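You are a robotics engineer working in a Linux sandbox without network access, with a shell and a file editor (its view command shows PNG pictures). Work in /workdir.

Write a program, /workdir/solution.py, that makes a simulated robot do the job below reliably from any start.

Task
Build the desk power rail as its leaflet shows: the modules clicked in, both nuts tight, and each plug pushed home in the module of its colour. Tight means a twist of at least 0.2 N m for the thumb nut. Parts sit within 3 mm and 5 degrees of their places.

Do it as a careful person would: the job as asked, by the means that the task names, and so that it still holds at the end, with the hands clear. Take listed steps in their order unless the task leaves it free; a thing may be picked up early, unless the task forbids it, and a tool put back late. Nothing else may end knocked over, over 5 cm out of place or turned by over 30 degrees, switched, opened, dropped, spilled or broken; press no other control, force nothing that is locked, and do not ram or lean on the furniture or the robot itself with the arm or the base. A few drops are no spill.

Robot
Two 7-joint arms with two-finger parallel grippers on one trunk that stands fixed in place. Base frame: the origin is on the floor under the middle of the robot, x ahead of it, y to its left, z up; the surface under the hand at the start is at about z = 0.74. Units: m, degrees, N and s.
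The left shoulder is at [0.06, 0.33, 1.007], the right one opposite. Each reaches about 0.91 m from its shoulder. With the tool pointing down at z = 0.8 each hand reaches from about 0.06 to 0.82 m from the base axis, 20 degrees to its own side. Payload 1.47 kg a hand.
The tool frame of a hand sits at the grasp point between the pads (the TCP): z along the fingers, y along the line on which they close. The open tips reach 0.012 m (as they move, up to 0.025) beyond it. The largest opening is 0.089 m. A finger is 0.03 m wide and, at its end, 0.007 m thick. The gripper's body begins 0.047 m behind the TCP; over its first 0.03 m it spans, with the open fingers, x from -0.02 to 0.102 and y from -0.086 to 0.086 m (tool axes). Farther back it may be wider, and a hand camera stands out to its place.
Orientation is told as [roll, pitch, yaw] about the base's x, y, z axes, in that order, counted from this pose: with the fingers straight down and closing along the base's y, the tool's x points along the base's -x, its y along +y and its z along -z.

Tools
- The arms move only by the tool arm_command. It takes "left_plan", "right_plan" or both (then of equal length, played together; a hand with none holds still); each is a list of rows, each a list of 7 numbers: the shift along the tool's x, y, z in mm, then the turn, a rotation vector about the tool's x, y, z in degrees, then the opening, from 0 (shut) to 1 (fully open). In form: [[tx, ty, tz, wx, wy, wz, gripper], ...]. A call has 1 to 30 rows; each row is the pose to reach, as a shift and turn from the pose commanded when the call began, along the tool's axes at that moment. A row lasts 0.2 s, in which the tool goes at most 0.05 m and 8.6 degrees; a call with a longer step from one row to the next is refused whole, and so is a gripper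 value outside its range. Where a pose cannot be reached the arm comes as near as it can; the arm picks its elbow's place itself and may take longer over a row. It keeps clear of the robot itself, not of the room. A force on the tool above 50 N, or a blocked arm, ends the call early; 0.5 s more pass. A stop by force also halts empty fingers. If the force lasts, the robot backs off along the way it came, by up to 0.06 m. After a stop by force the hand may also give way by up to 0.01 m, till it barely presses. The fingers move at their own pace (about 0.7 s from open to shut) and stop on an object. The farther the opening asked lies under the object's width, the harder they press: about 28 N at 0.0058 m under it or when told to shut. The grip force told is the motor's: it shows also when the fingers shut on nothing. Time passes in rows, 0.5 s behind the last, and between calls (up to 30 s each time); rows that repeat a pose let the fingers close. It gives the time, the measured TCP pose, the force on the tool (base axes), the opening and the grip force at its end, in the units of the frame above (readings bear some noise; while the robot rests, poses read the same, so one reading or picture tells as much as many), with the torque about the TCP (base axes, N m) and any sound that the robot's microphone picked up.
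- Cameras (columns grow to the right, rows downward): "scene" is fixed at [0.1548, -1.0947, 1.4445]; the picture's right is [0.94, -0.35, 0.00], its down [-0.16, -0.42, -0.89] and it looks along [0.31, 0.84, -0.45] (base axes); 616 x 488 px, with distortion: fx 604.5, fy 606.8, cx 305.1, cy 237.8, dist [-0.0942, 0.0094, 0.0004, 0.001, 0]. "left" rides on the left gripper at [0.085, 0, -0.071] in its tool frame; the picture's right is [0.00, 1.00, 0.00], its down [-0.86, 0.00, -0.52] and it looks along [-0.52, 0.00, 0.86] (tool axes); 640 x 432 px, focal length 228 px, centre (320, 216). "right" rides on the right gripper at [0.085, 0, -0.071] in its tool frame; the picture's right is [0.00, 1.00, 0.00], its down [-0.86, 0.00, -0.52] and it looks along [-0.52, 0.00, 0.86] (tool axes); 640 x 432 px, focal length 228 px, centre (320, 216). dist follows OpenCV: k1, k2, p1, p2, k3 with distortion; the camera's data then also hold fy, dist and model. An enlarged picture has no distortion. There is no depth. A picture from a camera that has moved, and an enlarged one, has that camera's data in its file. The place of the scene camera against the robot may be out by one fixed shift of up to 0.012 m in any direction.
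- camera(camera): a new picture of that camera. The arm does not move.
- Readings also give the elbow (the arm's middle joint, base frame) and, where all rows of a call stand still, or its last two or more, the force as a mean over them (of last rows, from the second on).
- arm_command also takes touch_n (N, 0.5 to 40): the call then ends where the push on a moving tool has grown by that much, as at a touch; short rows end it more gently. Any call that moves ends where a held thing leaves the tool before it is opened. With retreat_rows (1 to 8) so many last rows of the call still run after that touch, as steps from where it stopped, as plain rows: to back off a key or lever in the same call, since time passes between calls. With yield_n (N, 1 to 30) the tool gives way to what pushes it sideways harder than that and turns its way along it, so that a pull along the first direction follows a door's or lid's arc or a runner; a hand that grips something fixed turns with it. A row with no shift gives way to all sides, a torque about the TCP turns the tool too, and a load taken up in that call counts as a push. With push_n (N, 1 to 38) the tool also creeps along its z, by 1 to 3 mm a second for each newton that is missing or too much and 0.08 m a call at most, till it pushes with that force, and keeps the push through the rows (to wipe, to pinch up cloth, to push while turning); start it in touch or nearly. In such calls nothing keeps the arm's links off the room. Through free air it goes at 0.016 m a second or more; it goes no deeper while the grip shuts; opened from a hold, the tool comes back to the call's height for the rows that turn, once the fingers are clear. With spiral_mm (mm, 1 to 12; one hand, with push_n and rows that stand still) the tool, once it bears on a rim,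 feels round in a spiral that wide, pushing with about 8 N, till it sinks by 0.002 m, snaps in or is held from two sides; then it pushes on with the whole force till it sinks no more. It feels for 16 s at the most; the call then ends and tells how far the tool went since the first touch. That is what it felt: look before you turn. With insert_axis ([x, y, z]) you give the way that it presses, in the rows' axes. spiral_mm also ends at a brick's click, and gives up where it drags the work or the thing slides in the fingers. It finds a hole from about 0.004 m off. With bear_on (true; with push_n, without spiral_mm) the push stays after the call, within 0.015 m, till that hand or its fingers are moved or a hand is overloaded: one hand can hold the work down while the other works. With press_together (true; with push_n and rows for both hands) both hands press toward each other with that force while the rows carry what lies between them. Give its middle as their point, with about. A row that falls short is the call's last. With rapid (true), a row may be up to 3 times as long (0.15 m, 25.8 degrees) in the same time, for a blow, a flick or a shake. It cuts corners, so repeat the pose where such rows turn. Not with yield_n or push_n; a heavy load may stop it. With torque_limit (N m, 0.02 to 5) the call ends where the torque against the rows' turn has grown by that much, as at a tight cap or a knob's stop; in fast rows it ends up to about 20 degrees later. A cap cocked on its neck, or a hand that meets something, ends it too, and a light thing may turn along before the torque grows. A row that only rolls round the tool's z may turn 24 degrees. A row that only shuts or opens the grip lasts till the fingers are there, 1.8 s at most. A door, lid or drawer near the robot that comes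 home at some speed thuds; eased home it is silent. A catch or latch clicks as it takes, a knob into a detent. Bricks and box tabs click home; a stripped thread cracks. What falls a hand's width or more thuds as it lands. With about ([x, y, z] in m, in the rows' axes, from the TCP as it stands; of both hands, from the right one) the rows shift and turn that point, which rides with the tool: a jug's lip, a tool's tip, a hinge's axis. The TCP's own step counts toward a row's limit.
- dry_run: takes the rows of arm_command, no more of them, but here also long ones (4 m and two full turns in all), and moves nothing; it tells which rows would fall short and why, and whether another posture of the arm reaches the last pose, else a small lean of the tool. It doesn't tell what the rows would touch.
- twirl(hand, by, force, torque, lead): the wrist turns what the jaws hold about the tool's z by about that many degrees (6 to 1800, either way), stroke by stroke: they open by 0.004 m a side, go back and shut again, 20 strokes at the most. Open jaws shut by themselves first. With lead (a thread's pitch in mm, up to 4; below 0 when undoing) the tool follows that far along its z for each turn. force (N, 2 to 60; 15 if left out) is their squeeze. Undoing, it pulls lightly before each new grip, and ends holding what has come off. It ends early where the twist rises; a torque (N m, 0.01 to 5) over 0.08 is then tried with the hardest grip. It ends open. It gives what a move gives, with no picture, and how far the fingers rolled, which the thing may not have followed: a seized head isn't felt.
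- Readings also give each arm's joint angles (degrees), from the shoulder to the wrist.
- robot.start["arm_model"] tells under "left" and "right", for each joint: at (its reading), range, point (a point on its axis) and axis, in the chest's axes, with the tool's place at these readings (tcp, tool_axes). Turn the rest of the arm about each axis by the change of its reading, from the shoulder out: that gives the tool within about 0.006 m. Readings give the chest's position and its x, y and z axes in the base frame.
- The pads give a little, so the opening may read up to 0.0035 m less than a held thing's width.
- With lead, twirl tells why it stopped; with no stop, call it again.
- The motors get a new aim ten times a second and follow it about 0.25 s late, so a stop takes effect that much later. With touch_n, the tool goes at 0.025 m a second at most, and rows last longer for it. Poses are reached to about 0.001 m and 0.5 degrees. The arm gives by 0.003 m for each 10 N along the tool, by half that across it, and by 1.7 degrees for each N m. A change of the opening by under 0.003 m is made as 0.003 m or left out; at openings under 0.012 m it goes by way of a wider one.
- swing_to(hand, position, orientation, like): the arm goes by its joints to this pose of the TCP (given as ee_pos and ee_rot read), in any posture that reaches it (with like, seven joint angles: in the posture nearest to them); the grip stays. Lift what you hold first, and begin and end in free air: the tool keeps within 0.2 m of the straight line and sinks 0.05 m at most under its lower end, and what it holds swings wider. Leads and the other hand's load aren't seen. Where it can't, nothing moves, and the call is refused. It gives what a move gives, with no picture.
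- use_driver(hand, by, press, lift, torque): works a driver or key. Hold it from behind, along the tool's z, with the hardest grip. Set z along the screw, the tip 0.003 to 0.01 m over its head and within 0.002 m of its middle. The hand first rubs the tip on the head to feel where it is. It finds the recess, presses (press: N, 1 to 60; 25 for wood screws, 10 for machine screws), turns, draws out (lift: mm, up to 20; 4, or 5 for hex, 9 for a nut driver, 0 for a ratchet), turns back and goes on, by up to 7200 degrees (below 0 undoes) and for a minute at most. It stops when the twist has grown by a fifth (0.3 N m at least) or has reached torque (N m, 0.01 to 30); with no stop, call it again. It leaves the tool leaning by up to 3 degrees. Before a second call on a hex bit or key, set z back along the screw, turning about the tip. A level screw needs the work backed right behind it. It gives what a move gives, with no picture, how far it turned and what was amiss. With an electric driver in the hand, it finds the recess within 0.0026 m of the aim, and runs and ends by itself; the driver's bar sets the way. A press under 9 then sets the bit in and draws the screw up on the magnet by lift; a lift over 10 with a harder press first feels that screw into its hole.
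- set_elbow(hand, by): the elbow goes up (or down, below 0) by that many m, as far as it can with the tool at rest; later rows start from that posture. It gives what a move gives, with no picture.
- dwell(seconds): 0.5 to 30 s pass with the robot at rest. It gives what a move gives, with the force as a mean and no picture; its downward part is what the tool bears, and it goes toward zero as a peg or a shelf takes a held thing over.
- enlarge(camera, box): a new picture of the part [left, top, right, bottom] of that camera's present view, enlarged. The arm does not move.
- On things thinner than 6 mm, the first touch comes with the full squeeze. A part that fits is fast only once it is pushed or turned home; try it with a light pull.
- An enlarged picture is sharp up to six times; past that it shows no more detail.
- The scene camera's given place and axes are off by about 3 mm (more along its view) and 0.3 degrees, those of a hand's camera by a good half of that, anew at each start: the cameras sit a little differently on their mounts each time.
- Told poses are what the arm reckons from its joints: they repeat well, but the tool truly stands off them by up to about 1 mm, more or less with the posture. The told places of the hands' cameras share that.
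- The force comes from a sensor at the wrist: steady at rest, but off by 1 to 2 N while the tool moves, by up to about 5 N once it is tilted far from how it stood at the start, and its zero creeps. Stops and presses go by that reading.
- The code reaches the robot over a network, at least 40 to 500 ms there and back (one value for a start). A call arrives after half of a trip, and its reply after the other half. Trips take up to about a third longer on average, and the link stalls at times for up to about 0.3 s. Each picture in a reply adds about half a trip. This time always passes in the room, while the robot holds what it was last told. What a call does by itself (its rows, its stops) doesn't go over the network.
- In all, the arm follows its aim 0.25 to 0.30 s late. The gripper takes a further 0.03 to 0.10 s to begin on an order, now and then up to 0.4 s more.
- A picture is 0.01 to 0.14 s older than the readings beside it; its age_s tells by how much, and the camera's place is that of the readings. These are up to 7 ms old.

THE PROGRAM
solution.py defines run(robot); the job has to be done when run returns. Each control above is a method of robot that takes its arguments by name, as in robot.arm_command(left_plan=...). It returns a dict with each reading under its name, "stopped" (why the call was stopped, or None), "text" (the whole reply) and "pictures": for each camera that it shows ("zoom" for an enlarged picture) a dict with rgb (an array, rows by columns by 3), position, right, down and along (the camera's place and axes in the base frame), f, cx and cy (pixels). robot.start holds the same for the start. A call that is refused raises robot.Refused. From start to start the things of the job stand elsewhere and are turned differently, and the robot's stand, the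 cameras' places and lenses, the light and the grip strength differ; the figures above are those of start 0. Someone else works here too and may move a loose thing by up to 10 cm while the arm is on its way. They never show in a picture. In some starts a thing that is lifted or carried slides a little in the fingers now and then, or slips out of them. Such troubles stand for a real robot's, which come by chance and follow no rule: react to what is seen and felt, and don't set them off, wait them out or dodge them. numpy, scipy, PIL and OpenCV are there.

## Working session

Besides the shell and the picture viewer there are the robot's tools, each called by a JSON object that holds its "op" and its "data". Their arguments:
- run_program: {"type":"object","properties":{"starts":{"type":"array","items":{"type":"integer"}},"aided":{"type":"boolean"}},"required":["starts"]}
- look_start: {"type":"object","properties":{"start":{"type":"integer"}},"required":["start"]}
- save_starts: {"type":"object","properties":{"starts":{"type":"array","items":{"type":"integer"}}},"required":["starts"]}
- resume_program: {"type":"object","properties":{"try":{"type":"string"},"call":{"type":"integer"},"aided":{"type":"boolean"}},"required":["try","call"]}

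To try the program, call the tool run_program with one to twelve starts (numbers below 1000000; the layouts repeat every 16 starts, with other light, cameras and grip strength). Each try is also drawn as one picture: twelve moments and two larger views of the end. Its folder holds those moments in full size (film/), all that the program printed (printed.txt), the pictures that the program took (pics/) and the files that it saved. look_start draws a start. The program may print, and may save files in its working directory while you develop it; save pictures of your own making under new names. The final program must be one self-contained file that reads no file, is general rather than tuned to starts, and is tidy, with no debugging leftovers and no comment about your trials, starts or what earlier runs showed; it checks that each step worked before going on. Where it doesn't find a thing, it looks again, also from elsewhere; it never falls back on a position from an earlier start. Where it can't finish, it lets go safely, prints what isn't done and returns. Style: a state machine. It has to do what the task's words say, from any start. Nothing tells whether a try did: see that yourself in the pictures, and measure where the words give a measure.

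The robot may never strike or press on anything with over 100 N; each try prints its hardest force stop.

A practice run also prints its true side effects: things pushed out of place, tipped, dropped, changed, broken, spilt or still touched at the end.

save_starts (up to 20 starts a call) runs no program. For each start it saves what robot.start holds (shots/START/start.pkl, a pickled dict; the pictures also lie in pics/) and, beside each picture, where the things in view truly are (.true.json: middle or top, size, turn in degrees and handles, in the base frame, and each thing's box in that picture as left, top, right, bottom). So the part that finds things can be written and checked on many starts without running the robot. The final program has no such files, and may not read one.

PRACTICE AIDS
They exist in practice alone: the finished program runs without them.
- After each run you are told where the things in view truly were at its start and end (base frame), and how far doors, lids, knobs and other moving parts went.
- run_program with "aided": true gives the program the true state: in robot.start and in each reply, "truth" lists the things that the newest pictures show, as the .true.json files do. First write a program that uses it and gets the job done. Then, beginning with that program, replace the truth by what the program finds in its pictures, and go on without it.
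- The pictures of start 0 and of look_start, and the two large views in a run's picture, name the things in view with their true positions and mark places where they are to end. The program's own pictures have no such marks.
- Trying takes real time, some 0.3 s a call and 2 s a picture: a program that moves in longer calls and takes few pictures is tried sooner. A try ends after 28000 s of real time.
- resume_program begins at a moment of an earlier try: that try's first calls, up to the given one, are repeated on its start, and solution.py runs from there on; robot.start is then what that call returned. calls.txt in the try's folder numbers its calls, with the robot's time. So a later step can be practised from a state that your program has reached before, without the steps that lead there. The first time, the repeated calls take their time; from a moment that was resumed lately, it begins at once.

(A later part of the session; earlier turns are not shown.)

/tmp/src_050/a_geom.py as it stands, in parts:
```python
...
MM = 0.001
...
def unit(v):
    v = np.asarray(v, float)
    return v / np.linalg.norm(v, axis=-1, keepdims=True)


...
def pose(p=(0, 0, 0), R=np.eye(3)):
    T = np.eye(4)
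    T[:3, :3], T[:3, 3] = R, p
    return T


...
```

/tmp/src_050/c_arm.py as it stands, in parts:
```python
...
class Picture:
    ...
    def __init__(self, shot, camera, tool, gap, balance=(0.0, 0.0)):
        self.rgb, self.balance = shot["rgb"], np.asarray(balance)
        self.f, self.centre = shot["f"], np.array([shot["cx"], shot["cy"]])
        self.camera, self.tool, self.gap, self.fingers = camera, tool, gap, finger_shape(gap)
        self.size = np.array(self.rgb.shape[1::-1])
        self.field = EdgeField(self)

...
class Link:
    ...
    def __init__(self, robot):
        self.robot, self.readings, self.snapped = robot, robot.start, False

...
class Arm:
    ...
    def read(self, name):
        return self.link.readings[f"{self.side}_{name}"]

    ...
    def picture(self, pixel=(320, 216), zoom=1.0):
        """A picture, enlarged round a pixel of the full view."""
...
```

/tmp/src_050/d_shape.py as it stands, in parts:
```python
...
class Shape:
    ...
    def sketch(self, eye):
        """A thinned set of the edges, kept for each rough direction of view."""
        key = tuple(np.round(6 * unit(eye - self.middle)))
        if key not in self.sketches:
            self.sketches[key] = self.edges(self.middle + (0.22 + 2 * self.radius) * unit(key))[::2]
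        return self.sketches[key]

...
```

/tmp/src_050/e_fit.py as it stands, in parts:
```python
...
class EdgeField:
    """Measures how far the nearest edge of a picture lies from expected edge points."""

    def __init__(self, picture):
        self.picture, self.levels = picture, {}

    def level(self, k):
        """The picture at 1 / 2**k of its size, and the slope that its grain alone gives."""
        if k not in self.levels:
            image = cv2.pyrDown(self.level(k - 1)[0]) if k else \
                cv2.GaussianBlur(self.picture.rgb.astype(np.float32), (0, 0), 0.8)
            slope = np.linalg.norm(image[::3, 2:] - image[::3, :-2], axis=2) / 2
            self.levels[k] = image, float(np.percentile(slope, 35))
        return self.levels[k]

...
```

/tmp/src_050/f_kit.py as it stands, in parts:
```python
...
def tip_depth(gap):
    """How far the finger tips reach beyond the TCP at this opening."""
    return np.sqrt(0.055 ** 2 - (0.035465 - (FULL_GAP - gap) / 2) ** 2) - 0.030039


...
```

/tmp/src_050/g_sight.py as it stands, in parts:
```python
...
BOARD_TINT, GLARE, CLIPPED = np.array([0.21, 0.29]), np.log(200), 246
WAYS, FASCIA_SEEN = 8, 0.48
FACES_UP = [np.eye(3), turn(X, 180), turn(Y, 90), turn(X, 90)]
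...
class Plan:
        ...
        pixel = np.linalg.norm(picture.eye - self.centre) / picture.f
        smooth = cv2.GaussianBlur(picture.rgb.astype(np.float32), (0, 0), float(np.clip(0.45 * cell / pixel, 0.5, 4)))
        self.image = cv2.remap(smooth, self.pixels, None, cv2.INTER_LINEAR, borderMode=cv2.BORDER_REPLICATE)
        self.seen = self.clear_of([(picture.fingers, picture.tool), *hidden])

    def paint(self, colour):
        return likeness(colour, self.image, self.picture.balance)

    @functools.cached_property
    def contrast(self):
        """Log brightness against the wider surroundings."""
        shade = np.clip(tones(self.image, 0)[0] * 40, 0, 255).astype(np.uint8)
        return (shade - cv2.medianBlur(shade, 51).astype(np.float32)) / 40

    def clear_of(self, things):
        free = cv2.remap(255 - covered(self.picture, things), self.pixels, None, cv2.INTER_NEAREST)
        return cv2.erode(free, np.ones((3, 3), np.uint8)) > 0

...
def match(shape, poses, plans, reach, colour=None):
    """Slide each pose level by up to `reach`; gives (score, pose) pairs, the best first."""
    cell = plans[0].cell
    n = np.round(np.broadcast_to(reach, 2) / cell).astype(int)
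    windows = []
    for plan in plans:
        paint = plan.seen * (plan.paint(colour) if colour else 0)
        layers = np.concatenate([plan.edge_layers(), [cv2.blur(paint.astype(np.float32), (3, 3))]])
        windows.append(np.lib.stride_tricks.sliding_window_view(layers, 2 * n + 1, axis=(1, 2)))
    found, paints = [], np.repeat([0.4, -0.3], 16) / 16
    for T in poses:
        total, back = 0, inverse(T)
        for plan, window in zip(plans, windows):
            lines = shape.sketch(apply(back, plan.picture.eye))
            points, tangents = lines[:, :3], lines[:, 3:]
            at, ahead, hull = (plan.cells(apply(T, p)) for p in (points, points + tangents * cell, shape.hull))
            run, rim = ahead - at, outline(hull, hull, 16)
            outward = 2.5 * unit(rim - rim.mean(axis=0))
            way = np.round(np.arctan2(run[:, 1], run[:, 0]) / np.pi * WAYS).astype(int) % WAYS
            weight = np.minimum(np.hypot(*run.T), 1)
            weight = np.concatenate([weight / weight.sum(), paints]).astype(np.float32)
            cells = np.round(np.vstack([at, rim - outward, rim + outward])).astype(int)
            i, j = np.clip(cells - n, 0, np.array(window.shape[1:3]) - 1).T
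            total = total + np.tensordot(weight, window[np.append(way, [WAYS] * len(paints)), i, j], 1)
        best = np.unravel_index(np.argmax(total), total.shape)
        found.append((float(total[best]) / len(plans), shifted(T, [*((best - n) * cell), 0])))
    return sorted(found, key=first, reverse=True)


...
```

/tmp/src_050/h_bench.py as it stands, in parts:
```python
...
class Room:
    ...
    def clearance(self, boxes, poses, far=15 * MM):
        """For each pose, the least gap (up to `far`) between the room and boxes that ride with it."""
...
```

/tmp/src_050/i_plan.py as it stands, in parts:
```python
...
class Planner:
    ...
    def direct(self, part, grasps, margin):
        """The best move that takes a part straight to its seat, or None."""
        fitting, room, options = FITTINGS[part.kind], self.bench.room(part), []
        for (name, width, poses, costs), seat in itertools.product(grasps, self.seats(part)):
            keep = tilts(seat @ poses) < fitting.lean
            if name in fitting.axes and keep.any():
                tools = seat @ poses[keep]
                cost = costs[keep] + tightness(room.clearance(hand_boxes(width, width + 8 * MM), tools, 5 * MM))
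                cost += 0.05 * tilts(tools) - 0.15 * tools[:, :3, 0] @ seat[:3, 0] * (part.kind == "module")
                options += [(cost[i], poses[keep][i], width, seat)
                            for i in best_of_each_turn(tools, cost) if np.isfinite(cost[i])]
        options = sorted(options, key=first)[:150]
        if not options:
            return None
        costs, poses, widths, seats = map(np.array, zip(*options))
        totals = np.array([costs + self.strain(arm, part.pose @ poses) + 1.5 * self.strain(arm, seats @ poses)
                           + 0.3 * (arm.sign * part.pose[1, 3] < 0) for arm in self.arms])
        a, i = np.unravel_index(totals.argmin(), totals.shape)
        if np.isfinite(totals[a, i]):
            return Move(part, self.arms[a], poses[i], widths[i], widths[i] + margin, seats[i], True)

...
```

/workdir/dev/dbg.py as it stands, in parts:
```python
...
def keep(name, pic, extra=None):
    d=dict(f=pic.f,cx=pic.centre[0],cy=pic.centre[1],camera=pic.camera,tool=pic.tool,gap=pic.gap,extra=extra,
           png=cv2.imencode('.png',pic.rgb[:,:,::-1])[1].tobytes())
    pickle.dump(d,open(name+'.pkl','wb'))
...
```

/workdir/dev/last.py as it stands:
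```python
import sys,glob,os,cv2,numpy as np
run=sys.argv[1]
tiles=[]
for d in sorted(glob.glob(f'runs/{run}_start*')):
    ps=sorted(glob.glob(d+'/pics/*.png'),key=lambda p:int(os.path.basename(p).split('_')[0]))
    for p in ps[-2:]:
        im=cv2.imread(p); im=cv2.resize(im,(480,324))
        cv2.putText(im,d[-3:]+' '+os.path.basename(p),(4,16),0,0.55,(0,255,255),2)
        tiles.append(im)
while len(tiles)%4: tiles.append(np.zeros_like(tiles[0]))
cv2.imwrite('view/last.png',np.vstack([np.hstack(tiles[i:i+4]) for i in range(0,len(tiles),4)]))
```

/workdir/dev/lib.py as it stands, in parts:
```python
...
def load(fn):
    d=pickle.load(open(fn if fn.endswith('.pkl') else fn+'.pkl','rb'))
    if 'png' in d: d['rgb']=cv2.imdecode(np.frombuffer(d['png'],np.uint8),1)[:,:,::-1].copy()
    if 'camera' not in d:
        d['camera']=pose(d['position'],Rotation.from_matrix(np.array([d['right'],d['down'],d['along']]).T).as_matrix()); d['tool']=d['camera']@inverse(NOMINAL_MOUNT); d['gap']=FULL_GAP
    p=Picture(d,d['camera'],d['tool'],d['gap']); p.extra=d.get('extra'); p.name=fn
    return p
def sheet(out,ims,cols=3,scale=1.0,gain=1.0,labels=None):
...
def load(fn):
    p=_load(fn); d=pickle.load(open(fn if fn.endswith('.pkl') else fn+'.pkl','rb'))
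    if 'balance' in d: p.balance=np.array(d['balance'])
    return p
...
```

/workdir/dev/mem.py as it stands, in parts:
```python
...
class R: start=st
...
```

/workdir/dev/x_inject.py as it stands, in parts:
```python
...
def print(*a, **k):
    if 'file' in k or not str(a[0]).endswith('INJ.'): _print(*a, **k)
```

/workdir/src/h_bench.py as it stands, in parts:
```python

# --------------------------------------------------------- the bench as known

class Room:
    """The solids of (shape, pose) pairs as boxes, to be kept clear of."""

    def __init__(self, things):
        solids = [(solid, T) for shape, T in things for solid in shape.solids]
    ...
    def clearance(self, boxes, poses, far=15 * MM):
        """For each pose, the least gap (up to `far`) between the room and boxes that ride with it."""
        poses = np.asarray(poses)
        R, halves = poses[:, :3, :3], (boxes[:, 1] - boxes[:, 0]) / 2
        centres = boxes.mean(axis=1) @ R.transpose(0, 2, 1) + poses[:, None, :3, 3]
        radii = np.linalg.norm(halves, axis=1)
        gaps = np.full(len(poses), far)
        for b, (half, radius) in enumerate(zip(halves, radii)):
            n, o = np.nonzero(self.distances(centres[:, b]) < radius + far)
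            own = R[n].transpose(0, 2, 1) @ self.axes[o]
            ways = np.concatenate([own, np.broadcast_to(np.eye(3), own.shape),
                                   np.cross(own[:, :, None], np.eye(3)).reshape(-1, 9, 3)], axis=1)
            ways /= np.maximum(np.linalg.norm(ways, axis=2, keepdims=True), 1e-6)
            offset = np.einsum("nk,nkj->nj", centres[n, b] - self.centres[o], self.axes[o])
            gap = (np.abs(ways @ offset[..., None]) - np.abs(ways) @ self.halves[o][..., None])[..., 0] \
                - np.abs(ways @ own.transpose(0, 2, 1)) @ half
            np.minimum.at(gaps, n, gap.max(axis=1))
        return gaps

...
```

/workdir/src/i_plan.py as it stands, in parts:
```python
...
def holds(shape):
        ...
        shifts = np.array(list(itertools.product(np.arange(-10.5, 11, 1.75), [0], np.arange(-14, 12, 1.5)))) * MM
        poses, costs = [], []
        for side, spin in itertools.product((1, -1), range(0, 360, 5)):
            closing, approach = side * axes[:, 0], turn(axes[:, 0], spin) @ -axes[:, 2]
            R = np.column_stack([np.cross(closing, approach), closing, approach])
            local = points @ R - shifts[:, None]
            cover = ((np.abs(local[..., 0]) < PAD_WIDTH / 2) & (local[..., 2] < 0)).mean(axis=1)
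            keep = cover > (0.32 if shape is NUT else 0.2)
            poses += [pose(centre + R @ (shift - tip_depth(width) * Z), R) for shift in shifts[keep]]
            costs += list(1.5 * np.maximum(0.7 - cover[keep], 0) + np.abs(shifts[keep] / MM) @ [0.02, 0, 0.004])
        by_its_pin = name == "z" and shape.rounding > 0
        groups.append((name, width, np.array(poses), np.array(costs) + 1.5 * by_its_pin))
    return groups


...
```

```bash
cd /workdir && sed -n 30,102p src/a_geom.py && python3 - <<'E'
def sub(p,old,new):
    s=open(p).read(); assert s.count(old)==1,(p,old); open(p,'w').write(s.replace(old,new))
sub('src/c_arm.py','EdgeField(self)','EdgeField(self.rgb)')
sub('src/e_fit.py','''    def __init__(self, picture):
        self.picture, self.levels = picture, {}''','''    def __init__(self, rgb):
        self.rgb, self.levels = rgb, {}''')
sub('src/e_fit.py','self.picture.rgb.astype','self.rgb.astype')
sub('src/i_plan.py','@functools.cache\n','@functools.lru_cache(maxsize=1)\n')
sub('src/i_plan.py','''            poses += [pose(centre + R @ (shift - tip_depth(width) * Z), R) for shift in shifts[keep]]
            costs += list(1.5 * np.maximum(0.7 - cover[keep], 0) + np.abs(shifts[keep] / MM) @ [0.02, 0, 0.004])
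''','''            poses.append(np.tile(pose(centre, R), (keep.sum(), 1, 1)))
            poses[-1][:, :3, 3] += (shifts[keep] - tip_depth(width) * Z) @ R.T
            costs.append(1.5 * np.maximum(0.7 - cover[keep], 0) + np.abs(shifts[keep] / MM) @ [0.02, 0, 0.004])
''')
sub('src/i_plan.py','np.array(poses), np.array(costs) + 1.5 * by_its_pin','np.concatenate(poses), np.concatenate(costs) + 1.5 * by_its_pin')
sub('src/h_bench.py','''        poses = np.asarray(poses)
        R, halves''','''        poses = np.asarray(poses)
        if len(poses) > POSES_AT_ONCE:
            return np.concatenate([self.clearance(boxes, half, far) for half in np.array_split(poses, 2)])
        R, halves''')
sub('src/h_bench.py','''the bench as known

class Room''','''the bench as known

POSES_AT_ONCE = 1000


class Room''')
sub('src/g_sight.py','''            total = total + np.tensordot(weight, window[np.append(way, [WAYS] * len(paints)), i, j], 1)
''','''            layer = np.append(way, [WAYS] * len(paints))
            for k in range(0, len(layer), POINTS_AT_ONCE):
                some = slice(k, k + POINTS_AT_ONCE)
                total = total + np.tensordot(weight[some], window[layer[some], i[some], j[some]], 1)
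''')
sub('src/g_sight.py','WAYS, FASCIA_SEEN = 8, 0.48','WAYS, POINTS_AT_ONCE, FASCIA_SEEN = 8, 160, 0.48')
sub('src/d_shape.py','* unit(key))[::2]','* unit(key))[::2].copy()')
E
grep -n "field.picture" src/*; python3 dev/mem.py /tmp/mem_b.pkl && python3 - <<'E'
import pickle,numpy as np
a,b=[pickle.load(open('/tmp/mem_%s.pkl'%k,'rb')) for k in 'ab']
def flat(x):
    if x is None: return [np.nan]
    if isinstance(x,(list,tuple)): return [v for y in x for v in flat(y)]
    return list(np.ravel(x))
for x,y in zip(a,b): print('%.1e'%np.nanmax(np.abs(np.array(flat(x))-flat(y))),end=' ')
E
```

```text
# ---------------------------------------------------------------- geometry

def unit(v):
    v = np.asarray(v, float)
    return v / np.linalg.norm(v, axis=-1, keepdims=True)


def turn(axis, degrees):
    return Rotation.from_rotvec(unit(axis) * degrees, degrees=True).as_matrix()


def rotvec(R):
    """Rotation vector in degrees."""
    return Rotation.from_matrix(R).as_rotvec(degrees=True)


def angle(a, b):
    """Angle between two directions in degrees."""
    return np.degrees(np.arccos(np.clip(unit(a) @ unit(b), -1, 1)))


def align(a, b):
    """The least rotation that takes direction a to direction b."""
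    axis = np.cross(a, b)
    if np.linalg.norm(axis) < 1e-9:
        return np.eye(3) if np.dot(a, b) > 0 else turn(np.cross(a, [0.6, 0.8, 0.01]), 180)
    return turn(axis, angle(a, b))


def pose(p=(0, 0, 0), R=np.eye(3)):
    T = np.eye(4)
    T[:3, :3], T[:3, 3] = R, p
    return T


def inverse(T):
    return pose(-T[:3, :3].T @ T[:3, 3], T[:3, :3].T)


def apply(T, points):
    return np.asarray(points) @ T[:3, :3].T + T[:3, 3]


def shifted(T, by):
    return pose(T[:3, 3] + by, T[:3, :3])


def apart(A, B):
    """Distance and angle between two poses."""
    return (np.linalg.norm(A[:3, 3] - B[:3, 3]),
            np.linalg.norm(rotvec(A[:3, :3].T @ B[:3, :3])))


def blend(A, B, share):
    """The pose that lies this share of the way from A to B."""
    R = Rotation.from_rotvec(share * rotvec(B[:3, :3] @ A[:3, :3].T), degrees=True).as_matrix()
    return pose(A[:3, 3] + share * (B - A)[:3, 3], R @ A[:3, :3])


def heading(T):
    return np.degrees(np.arctan2(T[1, 0], T[0, 0]))


def hand_down(yaw, lean=0.0):
    """Fingers down, leaning by `lean` so that the camera's side rises."""
    return turn(Z, yaw) @ FINGERS_DOWN @ turn(Y, lean)


def way_out(tool):
    """The direction nearest to straight up in which the fingers slide off a part."""
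    return unit(Z - tool[2, 1] * tool[:3, 1])
import                             rss 94 anon 46 peak 94  0.6s
find_rail                          rss 135 anon 80 peak 144  1.6s
load 8                             rss 135 anon 80 peak 135  0.1s
find_fascia                        rss 163 anon 108 peak 163  2.6s
holder                             rss 163 anon 108 peak 163  0.0s
find_missing                       rss 201 anon 146 peak 201  31.8s
strays                             rss 201 anon 146 peak 201  1.0s
pics gone                          rss 201 anon 146 peak 201  0.0s
plan switch module                 rss 203 anon 146 peak 203  1.3s
plan first white socket module     rss 203 anon 146 peak 203  1.7s
plan second white socket module    rss 203 anon 146 peak 203  1.1s
plan red socket module             rss 203 anon 146 peak 203  0.9s
plan blank module                  rss 203 anon 146 peak 203  1.6s
plan usb module                    rss 203 anon 146 peak 203  1.8s
plan phone module                  rss 203 anon 147 peak 203  1.4s
plan network module                rss 203 anon 147 peak 203  1.4s
plan audio module                  rss 203 anon 147 peak 203  1.5s
plan video module                  rss 203 anon 147 peak 203  1.5s
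plan first end block               rss 203 anon 147 peak 203  1.6s
plan second end block              rss 203 anon 147 peak 203  1.4s
plan fascia                        rss 203 anon 147 peak 203  0.6s
plan first thumb nut               rss 191 anon 135 peak 318  8.0s
plan second thumb nut              rss 191 anon 135 peak 409  8.7s
plan red charger                   rss 201 anon 145 peak 201  2.3s
plan usb stick                     rss 201 anon 145 peak 201  2.1s
plan network tester                rss 201 anon 145 peak 201  2.1s
plan video stick                   rss 212 anon 156 peak 212  2.5s
viewpoints                         rss 212 anon 156 peak 212  0.1s
[[26076, 25400], [26076, 25400, 27456], [26076, 25400, 27456], [26076, 25400, 27456], [26076, 22504, 25480], [26076, 22504, 25480], [26076, 22504, 25480], [26076, 22504, 25480], [26076, 22504, 25480], [26076, 22504, 25480], [25200, 24028, 26600], [25200, 24028, 26600], [24840, 24840, 24840], [16484, 16484, 16484, 16484, 16484, 16484], [16484, 16484, 16484, 16484, 16484, 16484], [25864, 24668, 24752], [22960, 21896, 20232], [22800, 22572, 20620], [25412, 24100, 21844]]
0.0e+00 0.0e+00 0.0e+00 0.0e+00 0.0e+00 0.0e+00 0.0e+00 0.0e+00 0.0e+00 0.0e+00 0.0e+00 0.0e+00 0.0e+00 0.0e+00 0.0e+00 0.0e+00 0.0e+00 0.0e+00 0.0e+00 0.0e+00 0.0e+00 0.0e+00 
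```

```bash
cd /workdir && python3 - <<'E'
def sub(p,old,new):
    s=open(p).read(); assert s.count(old)==1,(p,old); open(p,'w').write(s.replace(old,new))
sub('src/i_plan.py','''                tools = seat @ poses[keep]
''','''                poses, tools = poses[keep], seat @ poses[keep]
''')
sub('src/i_plan.py','(cost[i], poses[keep][i], width, seat)','(cost[i], poses[i], width, seat)')
E
python3 dev/mem.py /tmp/mem_b.pkl | tail -12 | cut -c1-100 && python3 - <<'E'
import pickle,numpy as np
a,b=[pickle.load(open('/tmp/mem_%s.pkl'%k,'rb')) for k in 'ab']
def flat(x):
    if x is None: return [np.nan]
    if isinstance(x,(list,tuple)): return [v for y in x for v in flat(y)]
    return list(np.ravel(x))
for x,y in zip(a,b): print('%.1e'%np.nanmax(np.abs(np.array(flat(x))-flat(y))),end=' ')
E
python3 dev/build.py final && python3 dev/lint.py; python3 dev/last.py 051; grep -n twirl runs/051_start286/calls.txt
```

```text
plan video module                  rss 203 anon 146 peak 203  1.5s
plan first end block               rss 203 anon 146 peak 203  1.6s
plan second end block              rss 203 anon 146 peak 203  1.3s
plan fascia                        rss 203 anon 146 peak 203  0.6s
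plan first thumb nut               rss 203 anon 146 peak 203  8.0s
plan second thumb nut              rss 203 anon 146 peak 203  8.5s
plan red charger                   rss 203 anon 146 peak 203  2.3s
plan usb stick                     rss 203 anon 146 peak 203  2.1s
plan network tester                rss 203 anon 146 peak 203  2.2s
plan video stick                   rss 203 anon 146 peak 203  2.7s
viewpoints                         rss 203 anon 146 peak 203  0.1s
[[26076, 25400], [26076, 25400, 27456], [26076, 25400, 27456], [26076, 25400, 27456], [26076, 22504,
0.0e+00 0.0e+00 0.0e+00 0.0e+00 0.0e+00 0.0e+00 0.0e+00 0.0e+00 0.0e+00 0.0e+00 0.0e+00 0.0e+00 0.0e+00 0.0e+00 0.0e+00 0.0e+00 0.0e+00 0.0e+00 0.0e+00 0.0e+00 0.0e+00 0.0e+00 unused ['__call__', '__init__', 'choose', 'finish', 'insert', 'locate', 'pick', 'prepare', 'press', 'recover', 'set_down', 'survey', 'tighten', 'verify']
no_screens {'picture'}
lines >120: 0 >130: 0 120
661:661 1382.9 s twirl
664:664 1456.2 s twirl
667:667 1489.7 s twirl
727:727 1678.6 s twirl
730:730 1726.4 s twirl
733:733 1754.8 s twirl
736:736 1783.1 s twirl
739:739 1848.2 s twirl
742:742 1875.3 s twirl
849:849 2168.9 s twirl
851:851 2210.4 s twirl
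854:854 2238.6 s twirl
857:857 2302.6 s twirl
860:860 2373.2 s twirl
863:863 2405.5 s twirl
915:915 2565.6 s twirl
918:918 2627.5 s twirl
921:921 2674.7 s twirl
927:927 2711.4 s twirl
```

View /workdir/view/last.png

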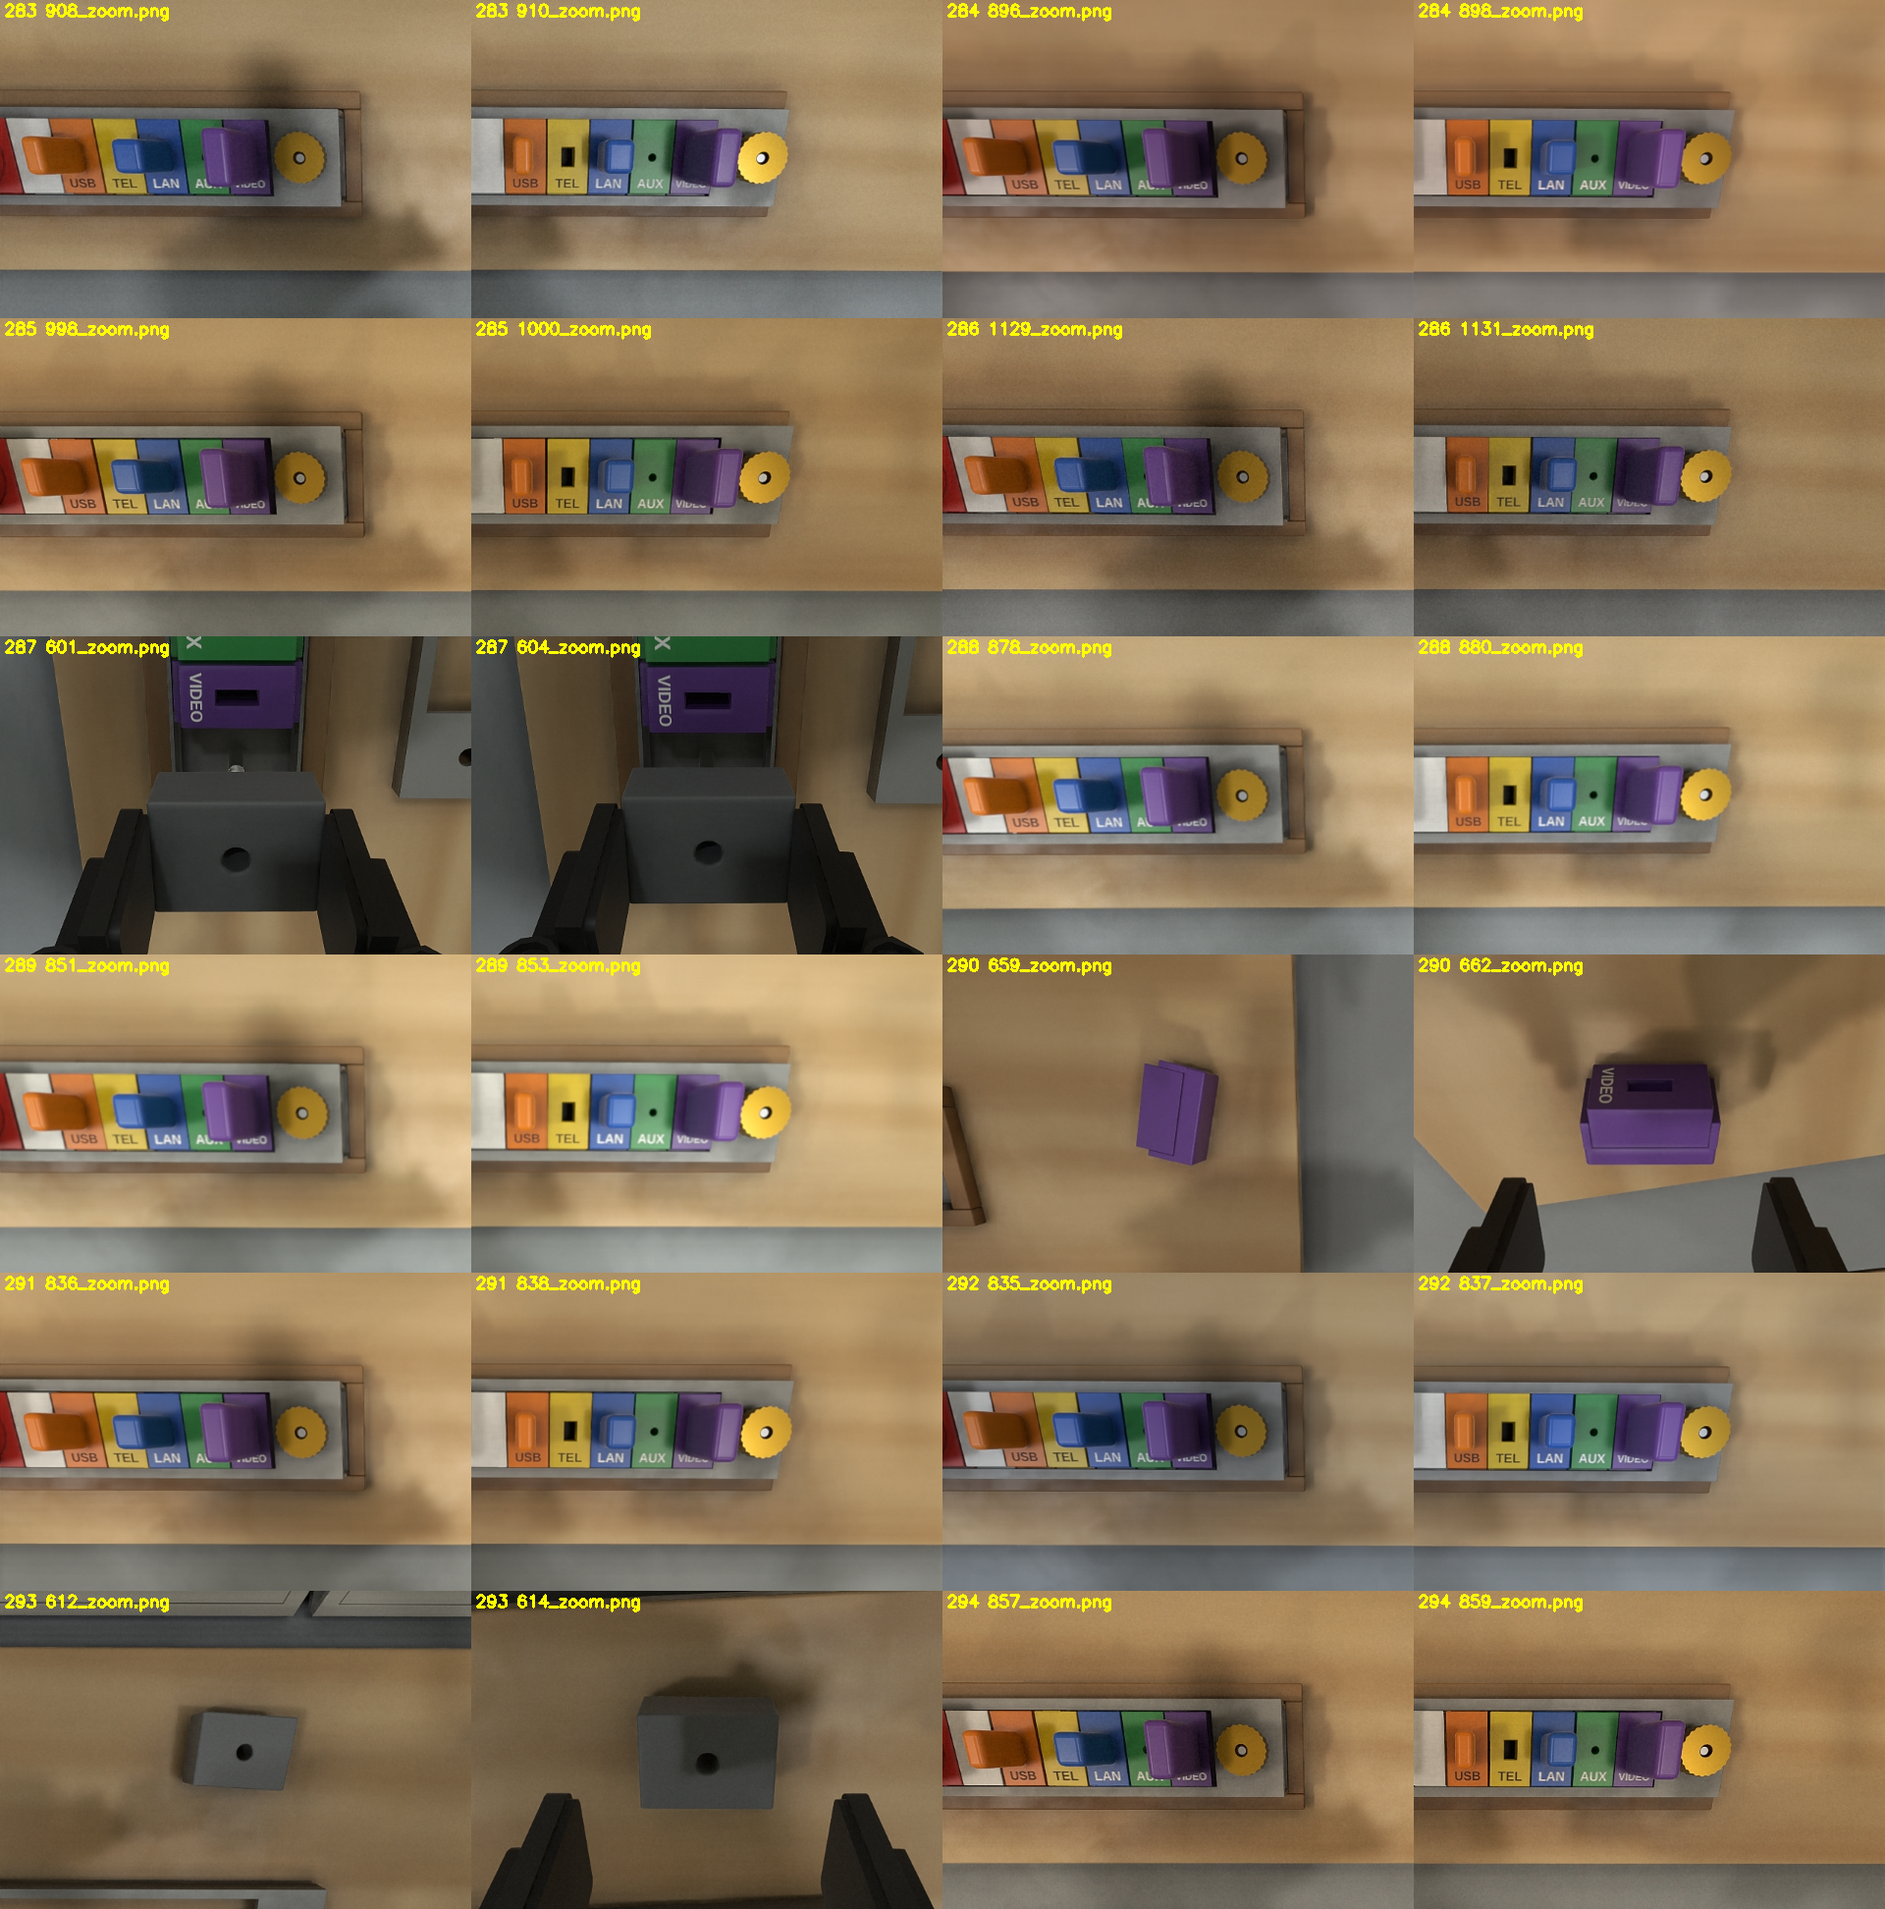

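```bash
cd /workdir && sed -n 668,930p runs/051_start286/calls.txt | awk '{printf "%s:%s:%s ", $1,int($2),substr($4,1,3)}'; echo; ls runs/051_start286/pics | grep png | awk -F_ '$1>715 && $1<1030 {printf "%s ", $1}'; cat dev/sheet.py
```

```text
668:1490:arm 669:1492:arm 670:1497:arm 671:1498:arm 672:1498:enl 673:1501:arm 674:1501:enl 675:1504:arm 676:1508:arm 677:1508:enl 678:1511:arm 679:1511:enl 680:1514:arm 681:1514:enl 682:1517:arm 683:1517:enl 684:1521:arm 685:1526:arm 686:1527:arm 687:1527:enl 688:1530:arm 689:1530:enl 690:1533:arm 691:1533:enl 692:1536:arm 693:1536:enl 694:1541:arm 695:1541:enl 696:1544:arm 697:1544:enl 698:1557:arm 699:1558:enl 700:1559:arm 701:1561:arm 702:1563:arm 703:1565:arm 704:1570:arm 705:1570:enl 706:1572:arm 707:1572:enl 708:1574:arm 709:1575:arm 710:1577:arm 711:1579:arm 712:1585:arm 713:1587:arm 714:1588:arm 715:1590:arm 716:1591:arm 717:1593:arm 718:1600:arm 719:1604:arm 720:1605:arm 721:1607:arm 722:1608:arm 723:1610:arm 724:1612:arm 725:1613:arm 726:1615:arm 727:1678:twi 728:1680:arm 729:1681:arm 730:1726:twi 731:1727:arm 732:1729:arm 733:1754:twi 734:1755:arm 735:1757:arm 736:1783:twi 737:1784:arm 738:1785:arm 739:1848:twi 740:1849:arm 741:1850:arm 742:1875:twi 743:1876:arm 744:1877:arm 745:1879:arm 746:1882:arm 747:1883:arm 748:1883:enl 749:1886:arm 750:1886:enl 751:1891:arm 752:1891:enl 753:1894:arm 754:1894:enl 755:1897:arm 756:1897:enl 757:1900:arm 758:1900:enl 759:1905:arm 760:1909:arm 761:1910:enl 762:1912:arm 763:1912:enl 764:1915:arm 765:1915:enl 766:1918:arm 767:1918:enl 768:1924:arm 769:1927:arm 770:1927:enl 771:1930:arm 772:1930:enl 773:1942:arm 774:1943:enl 775:1944:arm 776:1946:arm 777:1948:arm 778:1949:arm 779:1951:arm 780:1952:arm 781:1955:arm 782:1957:arm 783:1960:arm 784:1961:arm 785:1962:enl 786:1964:arm 787:1965:enl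 788:1970:arm 789:1970:enl 790:1973:arm 791:1973:enl 792:1976:arm 793:1976:enl 794:1979:arm 795:1979:enl 796:1983:arm 797:1989:arm 798:1989:enl 799:1990:arm 800:1993:arm 801:1996:swi 802:2000:arm 803:2000:enl 804:2003:arm 805:2003:enl 806:2006:arm 807:2006:enl 808:2014:arm 809:2017:arm 810:2017:enl 811:2020:arm 812:2020:enl 813:2028:arm 814:2028:enl 815:2030:arm 816:2032:arm 817:2034:arm 818:2035:arm 819:2036:arm 820:2037:arm 821:2041:arm 822:2041:enl 823:2043:arm 824:2043:enl 825:2045:arm 826:2046:arm 827:2048:arm 828:2050:arm 829:2057:arm 830:2058:arm 831:2060:arm 832:2061:arm 833:2068:arm 834:2072:arm 835:2073:arm 836:2075:arm 837:2076:arm 838:2078:arm 839:2080:arm 840:2086:arm 841:2093:arm 842:2094:arm 843:2096:arm 844:2097:arm 845:2100:arm 846:2101:arm 847:2102:arm 848:2104:arm 849:2168:twi 850:2170:arm 851:2210:twi 852:2211:arm 853:2213:arm 854:2238:twi 855:2239:arm 856:2241:arm 857:2302:twi 858:2303:arm 859:2305:arm 860:2373:twi 861:2374:arm 862:2375:arm 863:2405:twi 864:2406:arm 865:2408:arm 866:2410:arm 867:2413:arm 868:2414:arm 869:2415:enl 870:2417:arm 871:2418:enl 872:2423:arm 873:2423:enl 874:2426:arm 875:2426:enl 876:2429:arm 877:2429:enl 878:2432:arm 879:2432:enl 880:2436:arm 881:2440:arm 882:2441:enl 883:2443:arm 884:2444:enl 885:2446:arm 886:2446:enl 887:2449:arm 888:2449:enl 889:2455:arm 890:2458:arm 891:2458:enl 892:2461:arm 893:2461:enl 894:2475:arm 895:2475:enl 896:2477:arm 897:2479:arm 898:2480:arm 899:2481:arm 900:2483:arm 901:2484:arm 902:2486:arm 903:2486:enl 904:2488:arm 905:2488:enl 906:2490:arm 907:2492:arm 908:2494:arm 909:2495:arm 910:2497:arm 911:2498:arm 912:2500:arm 913:2502:arm 914:2504:arm 915:2565:twi 916:2566:arm 917:2567:arm 918:2627:twi 919:2628:arm 920:2629:arm 921:2674:twi 922:2675:arm 923:2677:arm 924:2681:arm 925:2685:arm 926:2687:arm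 927:2711:twi 928:2712:arm 929:2714:arm 930:2718:arm 
1002 1004 1008 1010 1012 1018 1020 730 732 735 737 739 741 745 747 750 752 754 756 758 764 766 810 812 814 816 818 820 823 825 827 829 832 834 836 848 850 852 854 856 858 861 866 868 870 873 875 877 885 887 935 937 939 942 944 946 949 951 953 955 958 960 962 970 972 import sys,glob,os,cv2,numpy as np
d='runs/'+sys.argv[1]; a,b=int(sys.argv[2]),int(sys.argv[3])
ps=sorted(glob.glob(d+'/pics/*.png'),key=lambda p:int(os.path.basename(p).split('_')[0]))
ps=[p for p in ps if a<=int(os.path.basename(p).split('_')[0])<=b]
tiles=[]
for p in ps:
    im=cv2.resize(cv2.imread(p),(320,216)); cv2.putText(im,os.path.basename(p)[:-4],(4,16),0,0.55,(0,255,255),2); tiles.append(im)
while len(tiles)%6: tiles.append(np.zeros_like(tiles[0]))
cv2.imwrite('view/sheet.png',np.vstack([np.hstack(tiles[i:i+6]) for i in range(0,len(tiles),6)]))
print(len(ps))
```

```bash
cd /workdir && python3 - <<'E'
import cv2,numpy as np
d='runs/051_start286/pics/%d_zoom.png'
ns=[754,758,764,766,810,812,832,873,877,885,887,935,937,958,970,972]
t=[]
for n in ns:
    im=cv2.resize(cv2.imread(d%n),(480,324)); im=np.clip(im*1.4,0,255).astype('uint8'); cv2.putText(im,str(n),(4,16),0,0.6,(0,255,255),2); t.append(im)
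cv2.imwrite('view/sheet.png',np.vstack([np.hstack(t[i:i+4]) for i in range(0,16,4)]))
E
```

```text
(no output)
```

View /workdir/view/sheet.png

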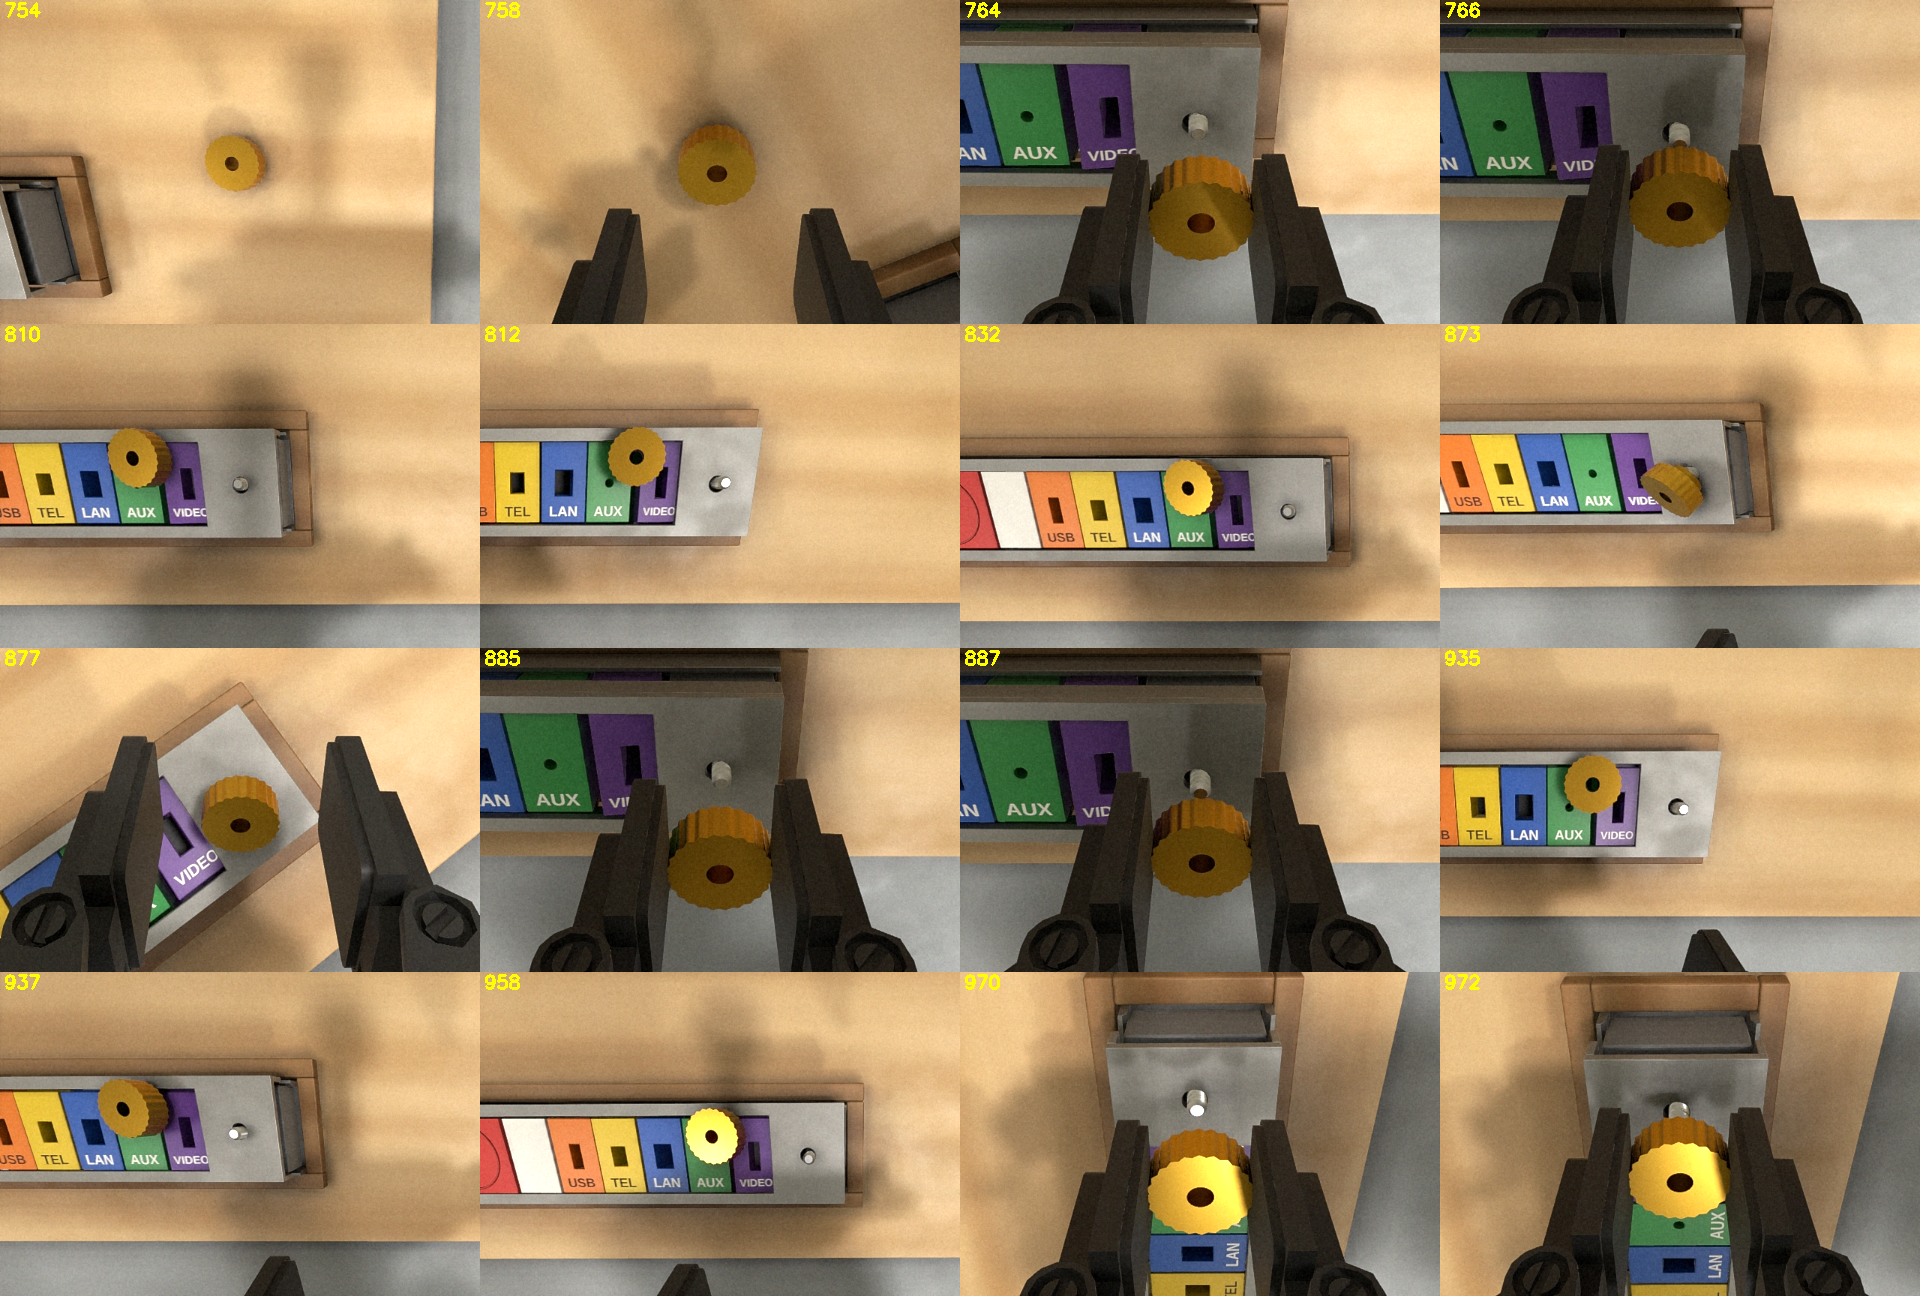

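{"op": "save_starts", "data": {"starts": [286]}}

```text
shots/286: start.pkl, pics/000_scene.true.json, pics/000_right.true.json, pics/000_left.true.json
```

```bash
cd /workdir && ls runs/051_start286/pics | sort -n | head -30; cat runs/051_start286/pics/764_zoom.json; echo; cat runs/051_start286/pics/766_zoom.json; echo; cat runs/051_start286/pics/885_zoom.json; echo; cat runs/051_start286/pics/887_zoom.json; echo; grep -l "\.json" dev/*.py
```

```text
000_left.json
000_left.png
000_right.json
000_right.png
000_scene.json
000_scene.png
005_zoom.json
005_zoom.png
006_zoom.json
006_zoom.png
010_zoom.json
010_zoom.png
011_zoom.json
011_zoom.png
014_right.json
014_right.png
016_zoom.json
016_zoom.png
019_zoom.json
019_zoom.png
023_zoom.json
023_zoom.png
025_zoom.json
025_zoom.png
028_zoom.json
028_zoom.png
030_zoom.json
030_zoom.png
033_zoom.json
033_zoom.png
{"position": [0.6136, -0.165, 0.9224], "right": [0.003, -1.0, 0.0038], "down": [-0.8544, -0.0006, 0.5197], "along": [-0.5197, -0.0048, -0.8544], "f": 654.8, "cx": 315.3, "cy": 144.2, "age_s": 0.029}
{"position": [0.6114, -0.1645, 0.9094], "right": [0.0021, -1.0, 0.0041], "down": [-0.8542, 0.0003, 0.5201], "along": [-0.5201, -0.0046, -0.8541], "f": 631.9, "cx": 313.8, "cy": 134.0, "age_s": 0.048}
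{"position": [0.6235, -0.1662, 0.923], "right": [-0.0003, -1.0, -0.0033], "down": [-0.8528, -0.0015, 0.5222], "along": [-0.5222, 0.003, -0.8528], "f": 678.7, "cx": 313.9, "cy": 111.3, "age_s": 0.022}
{"position": [0.619, -0.1665, 0.9104], "right": [-0.0, -1.0, 0.0007], "down": [-0.8568, 0.0004, 0.5157], "along": [-0.5157, -0.0006, -0.8568], "f": 652.7, "cx": 316.4, "cy": 104.2, "age_s": 0.051}
dev/map.py
dev/t17.py
dev/t50.py
```

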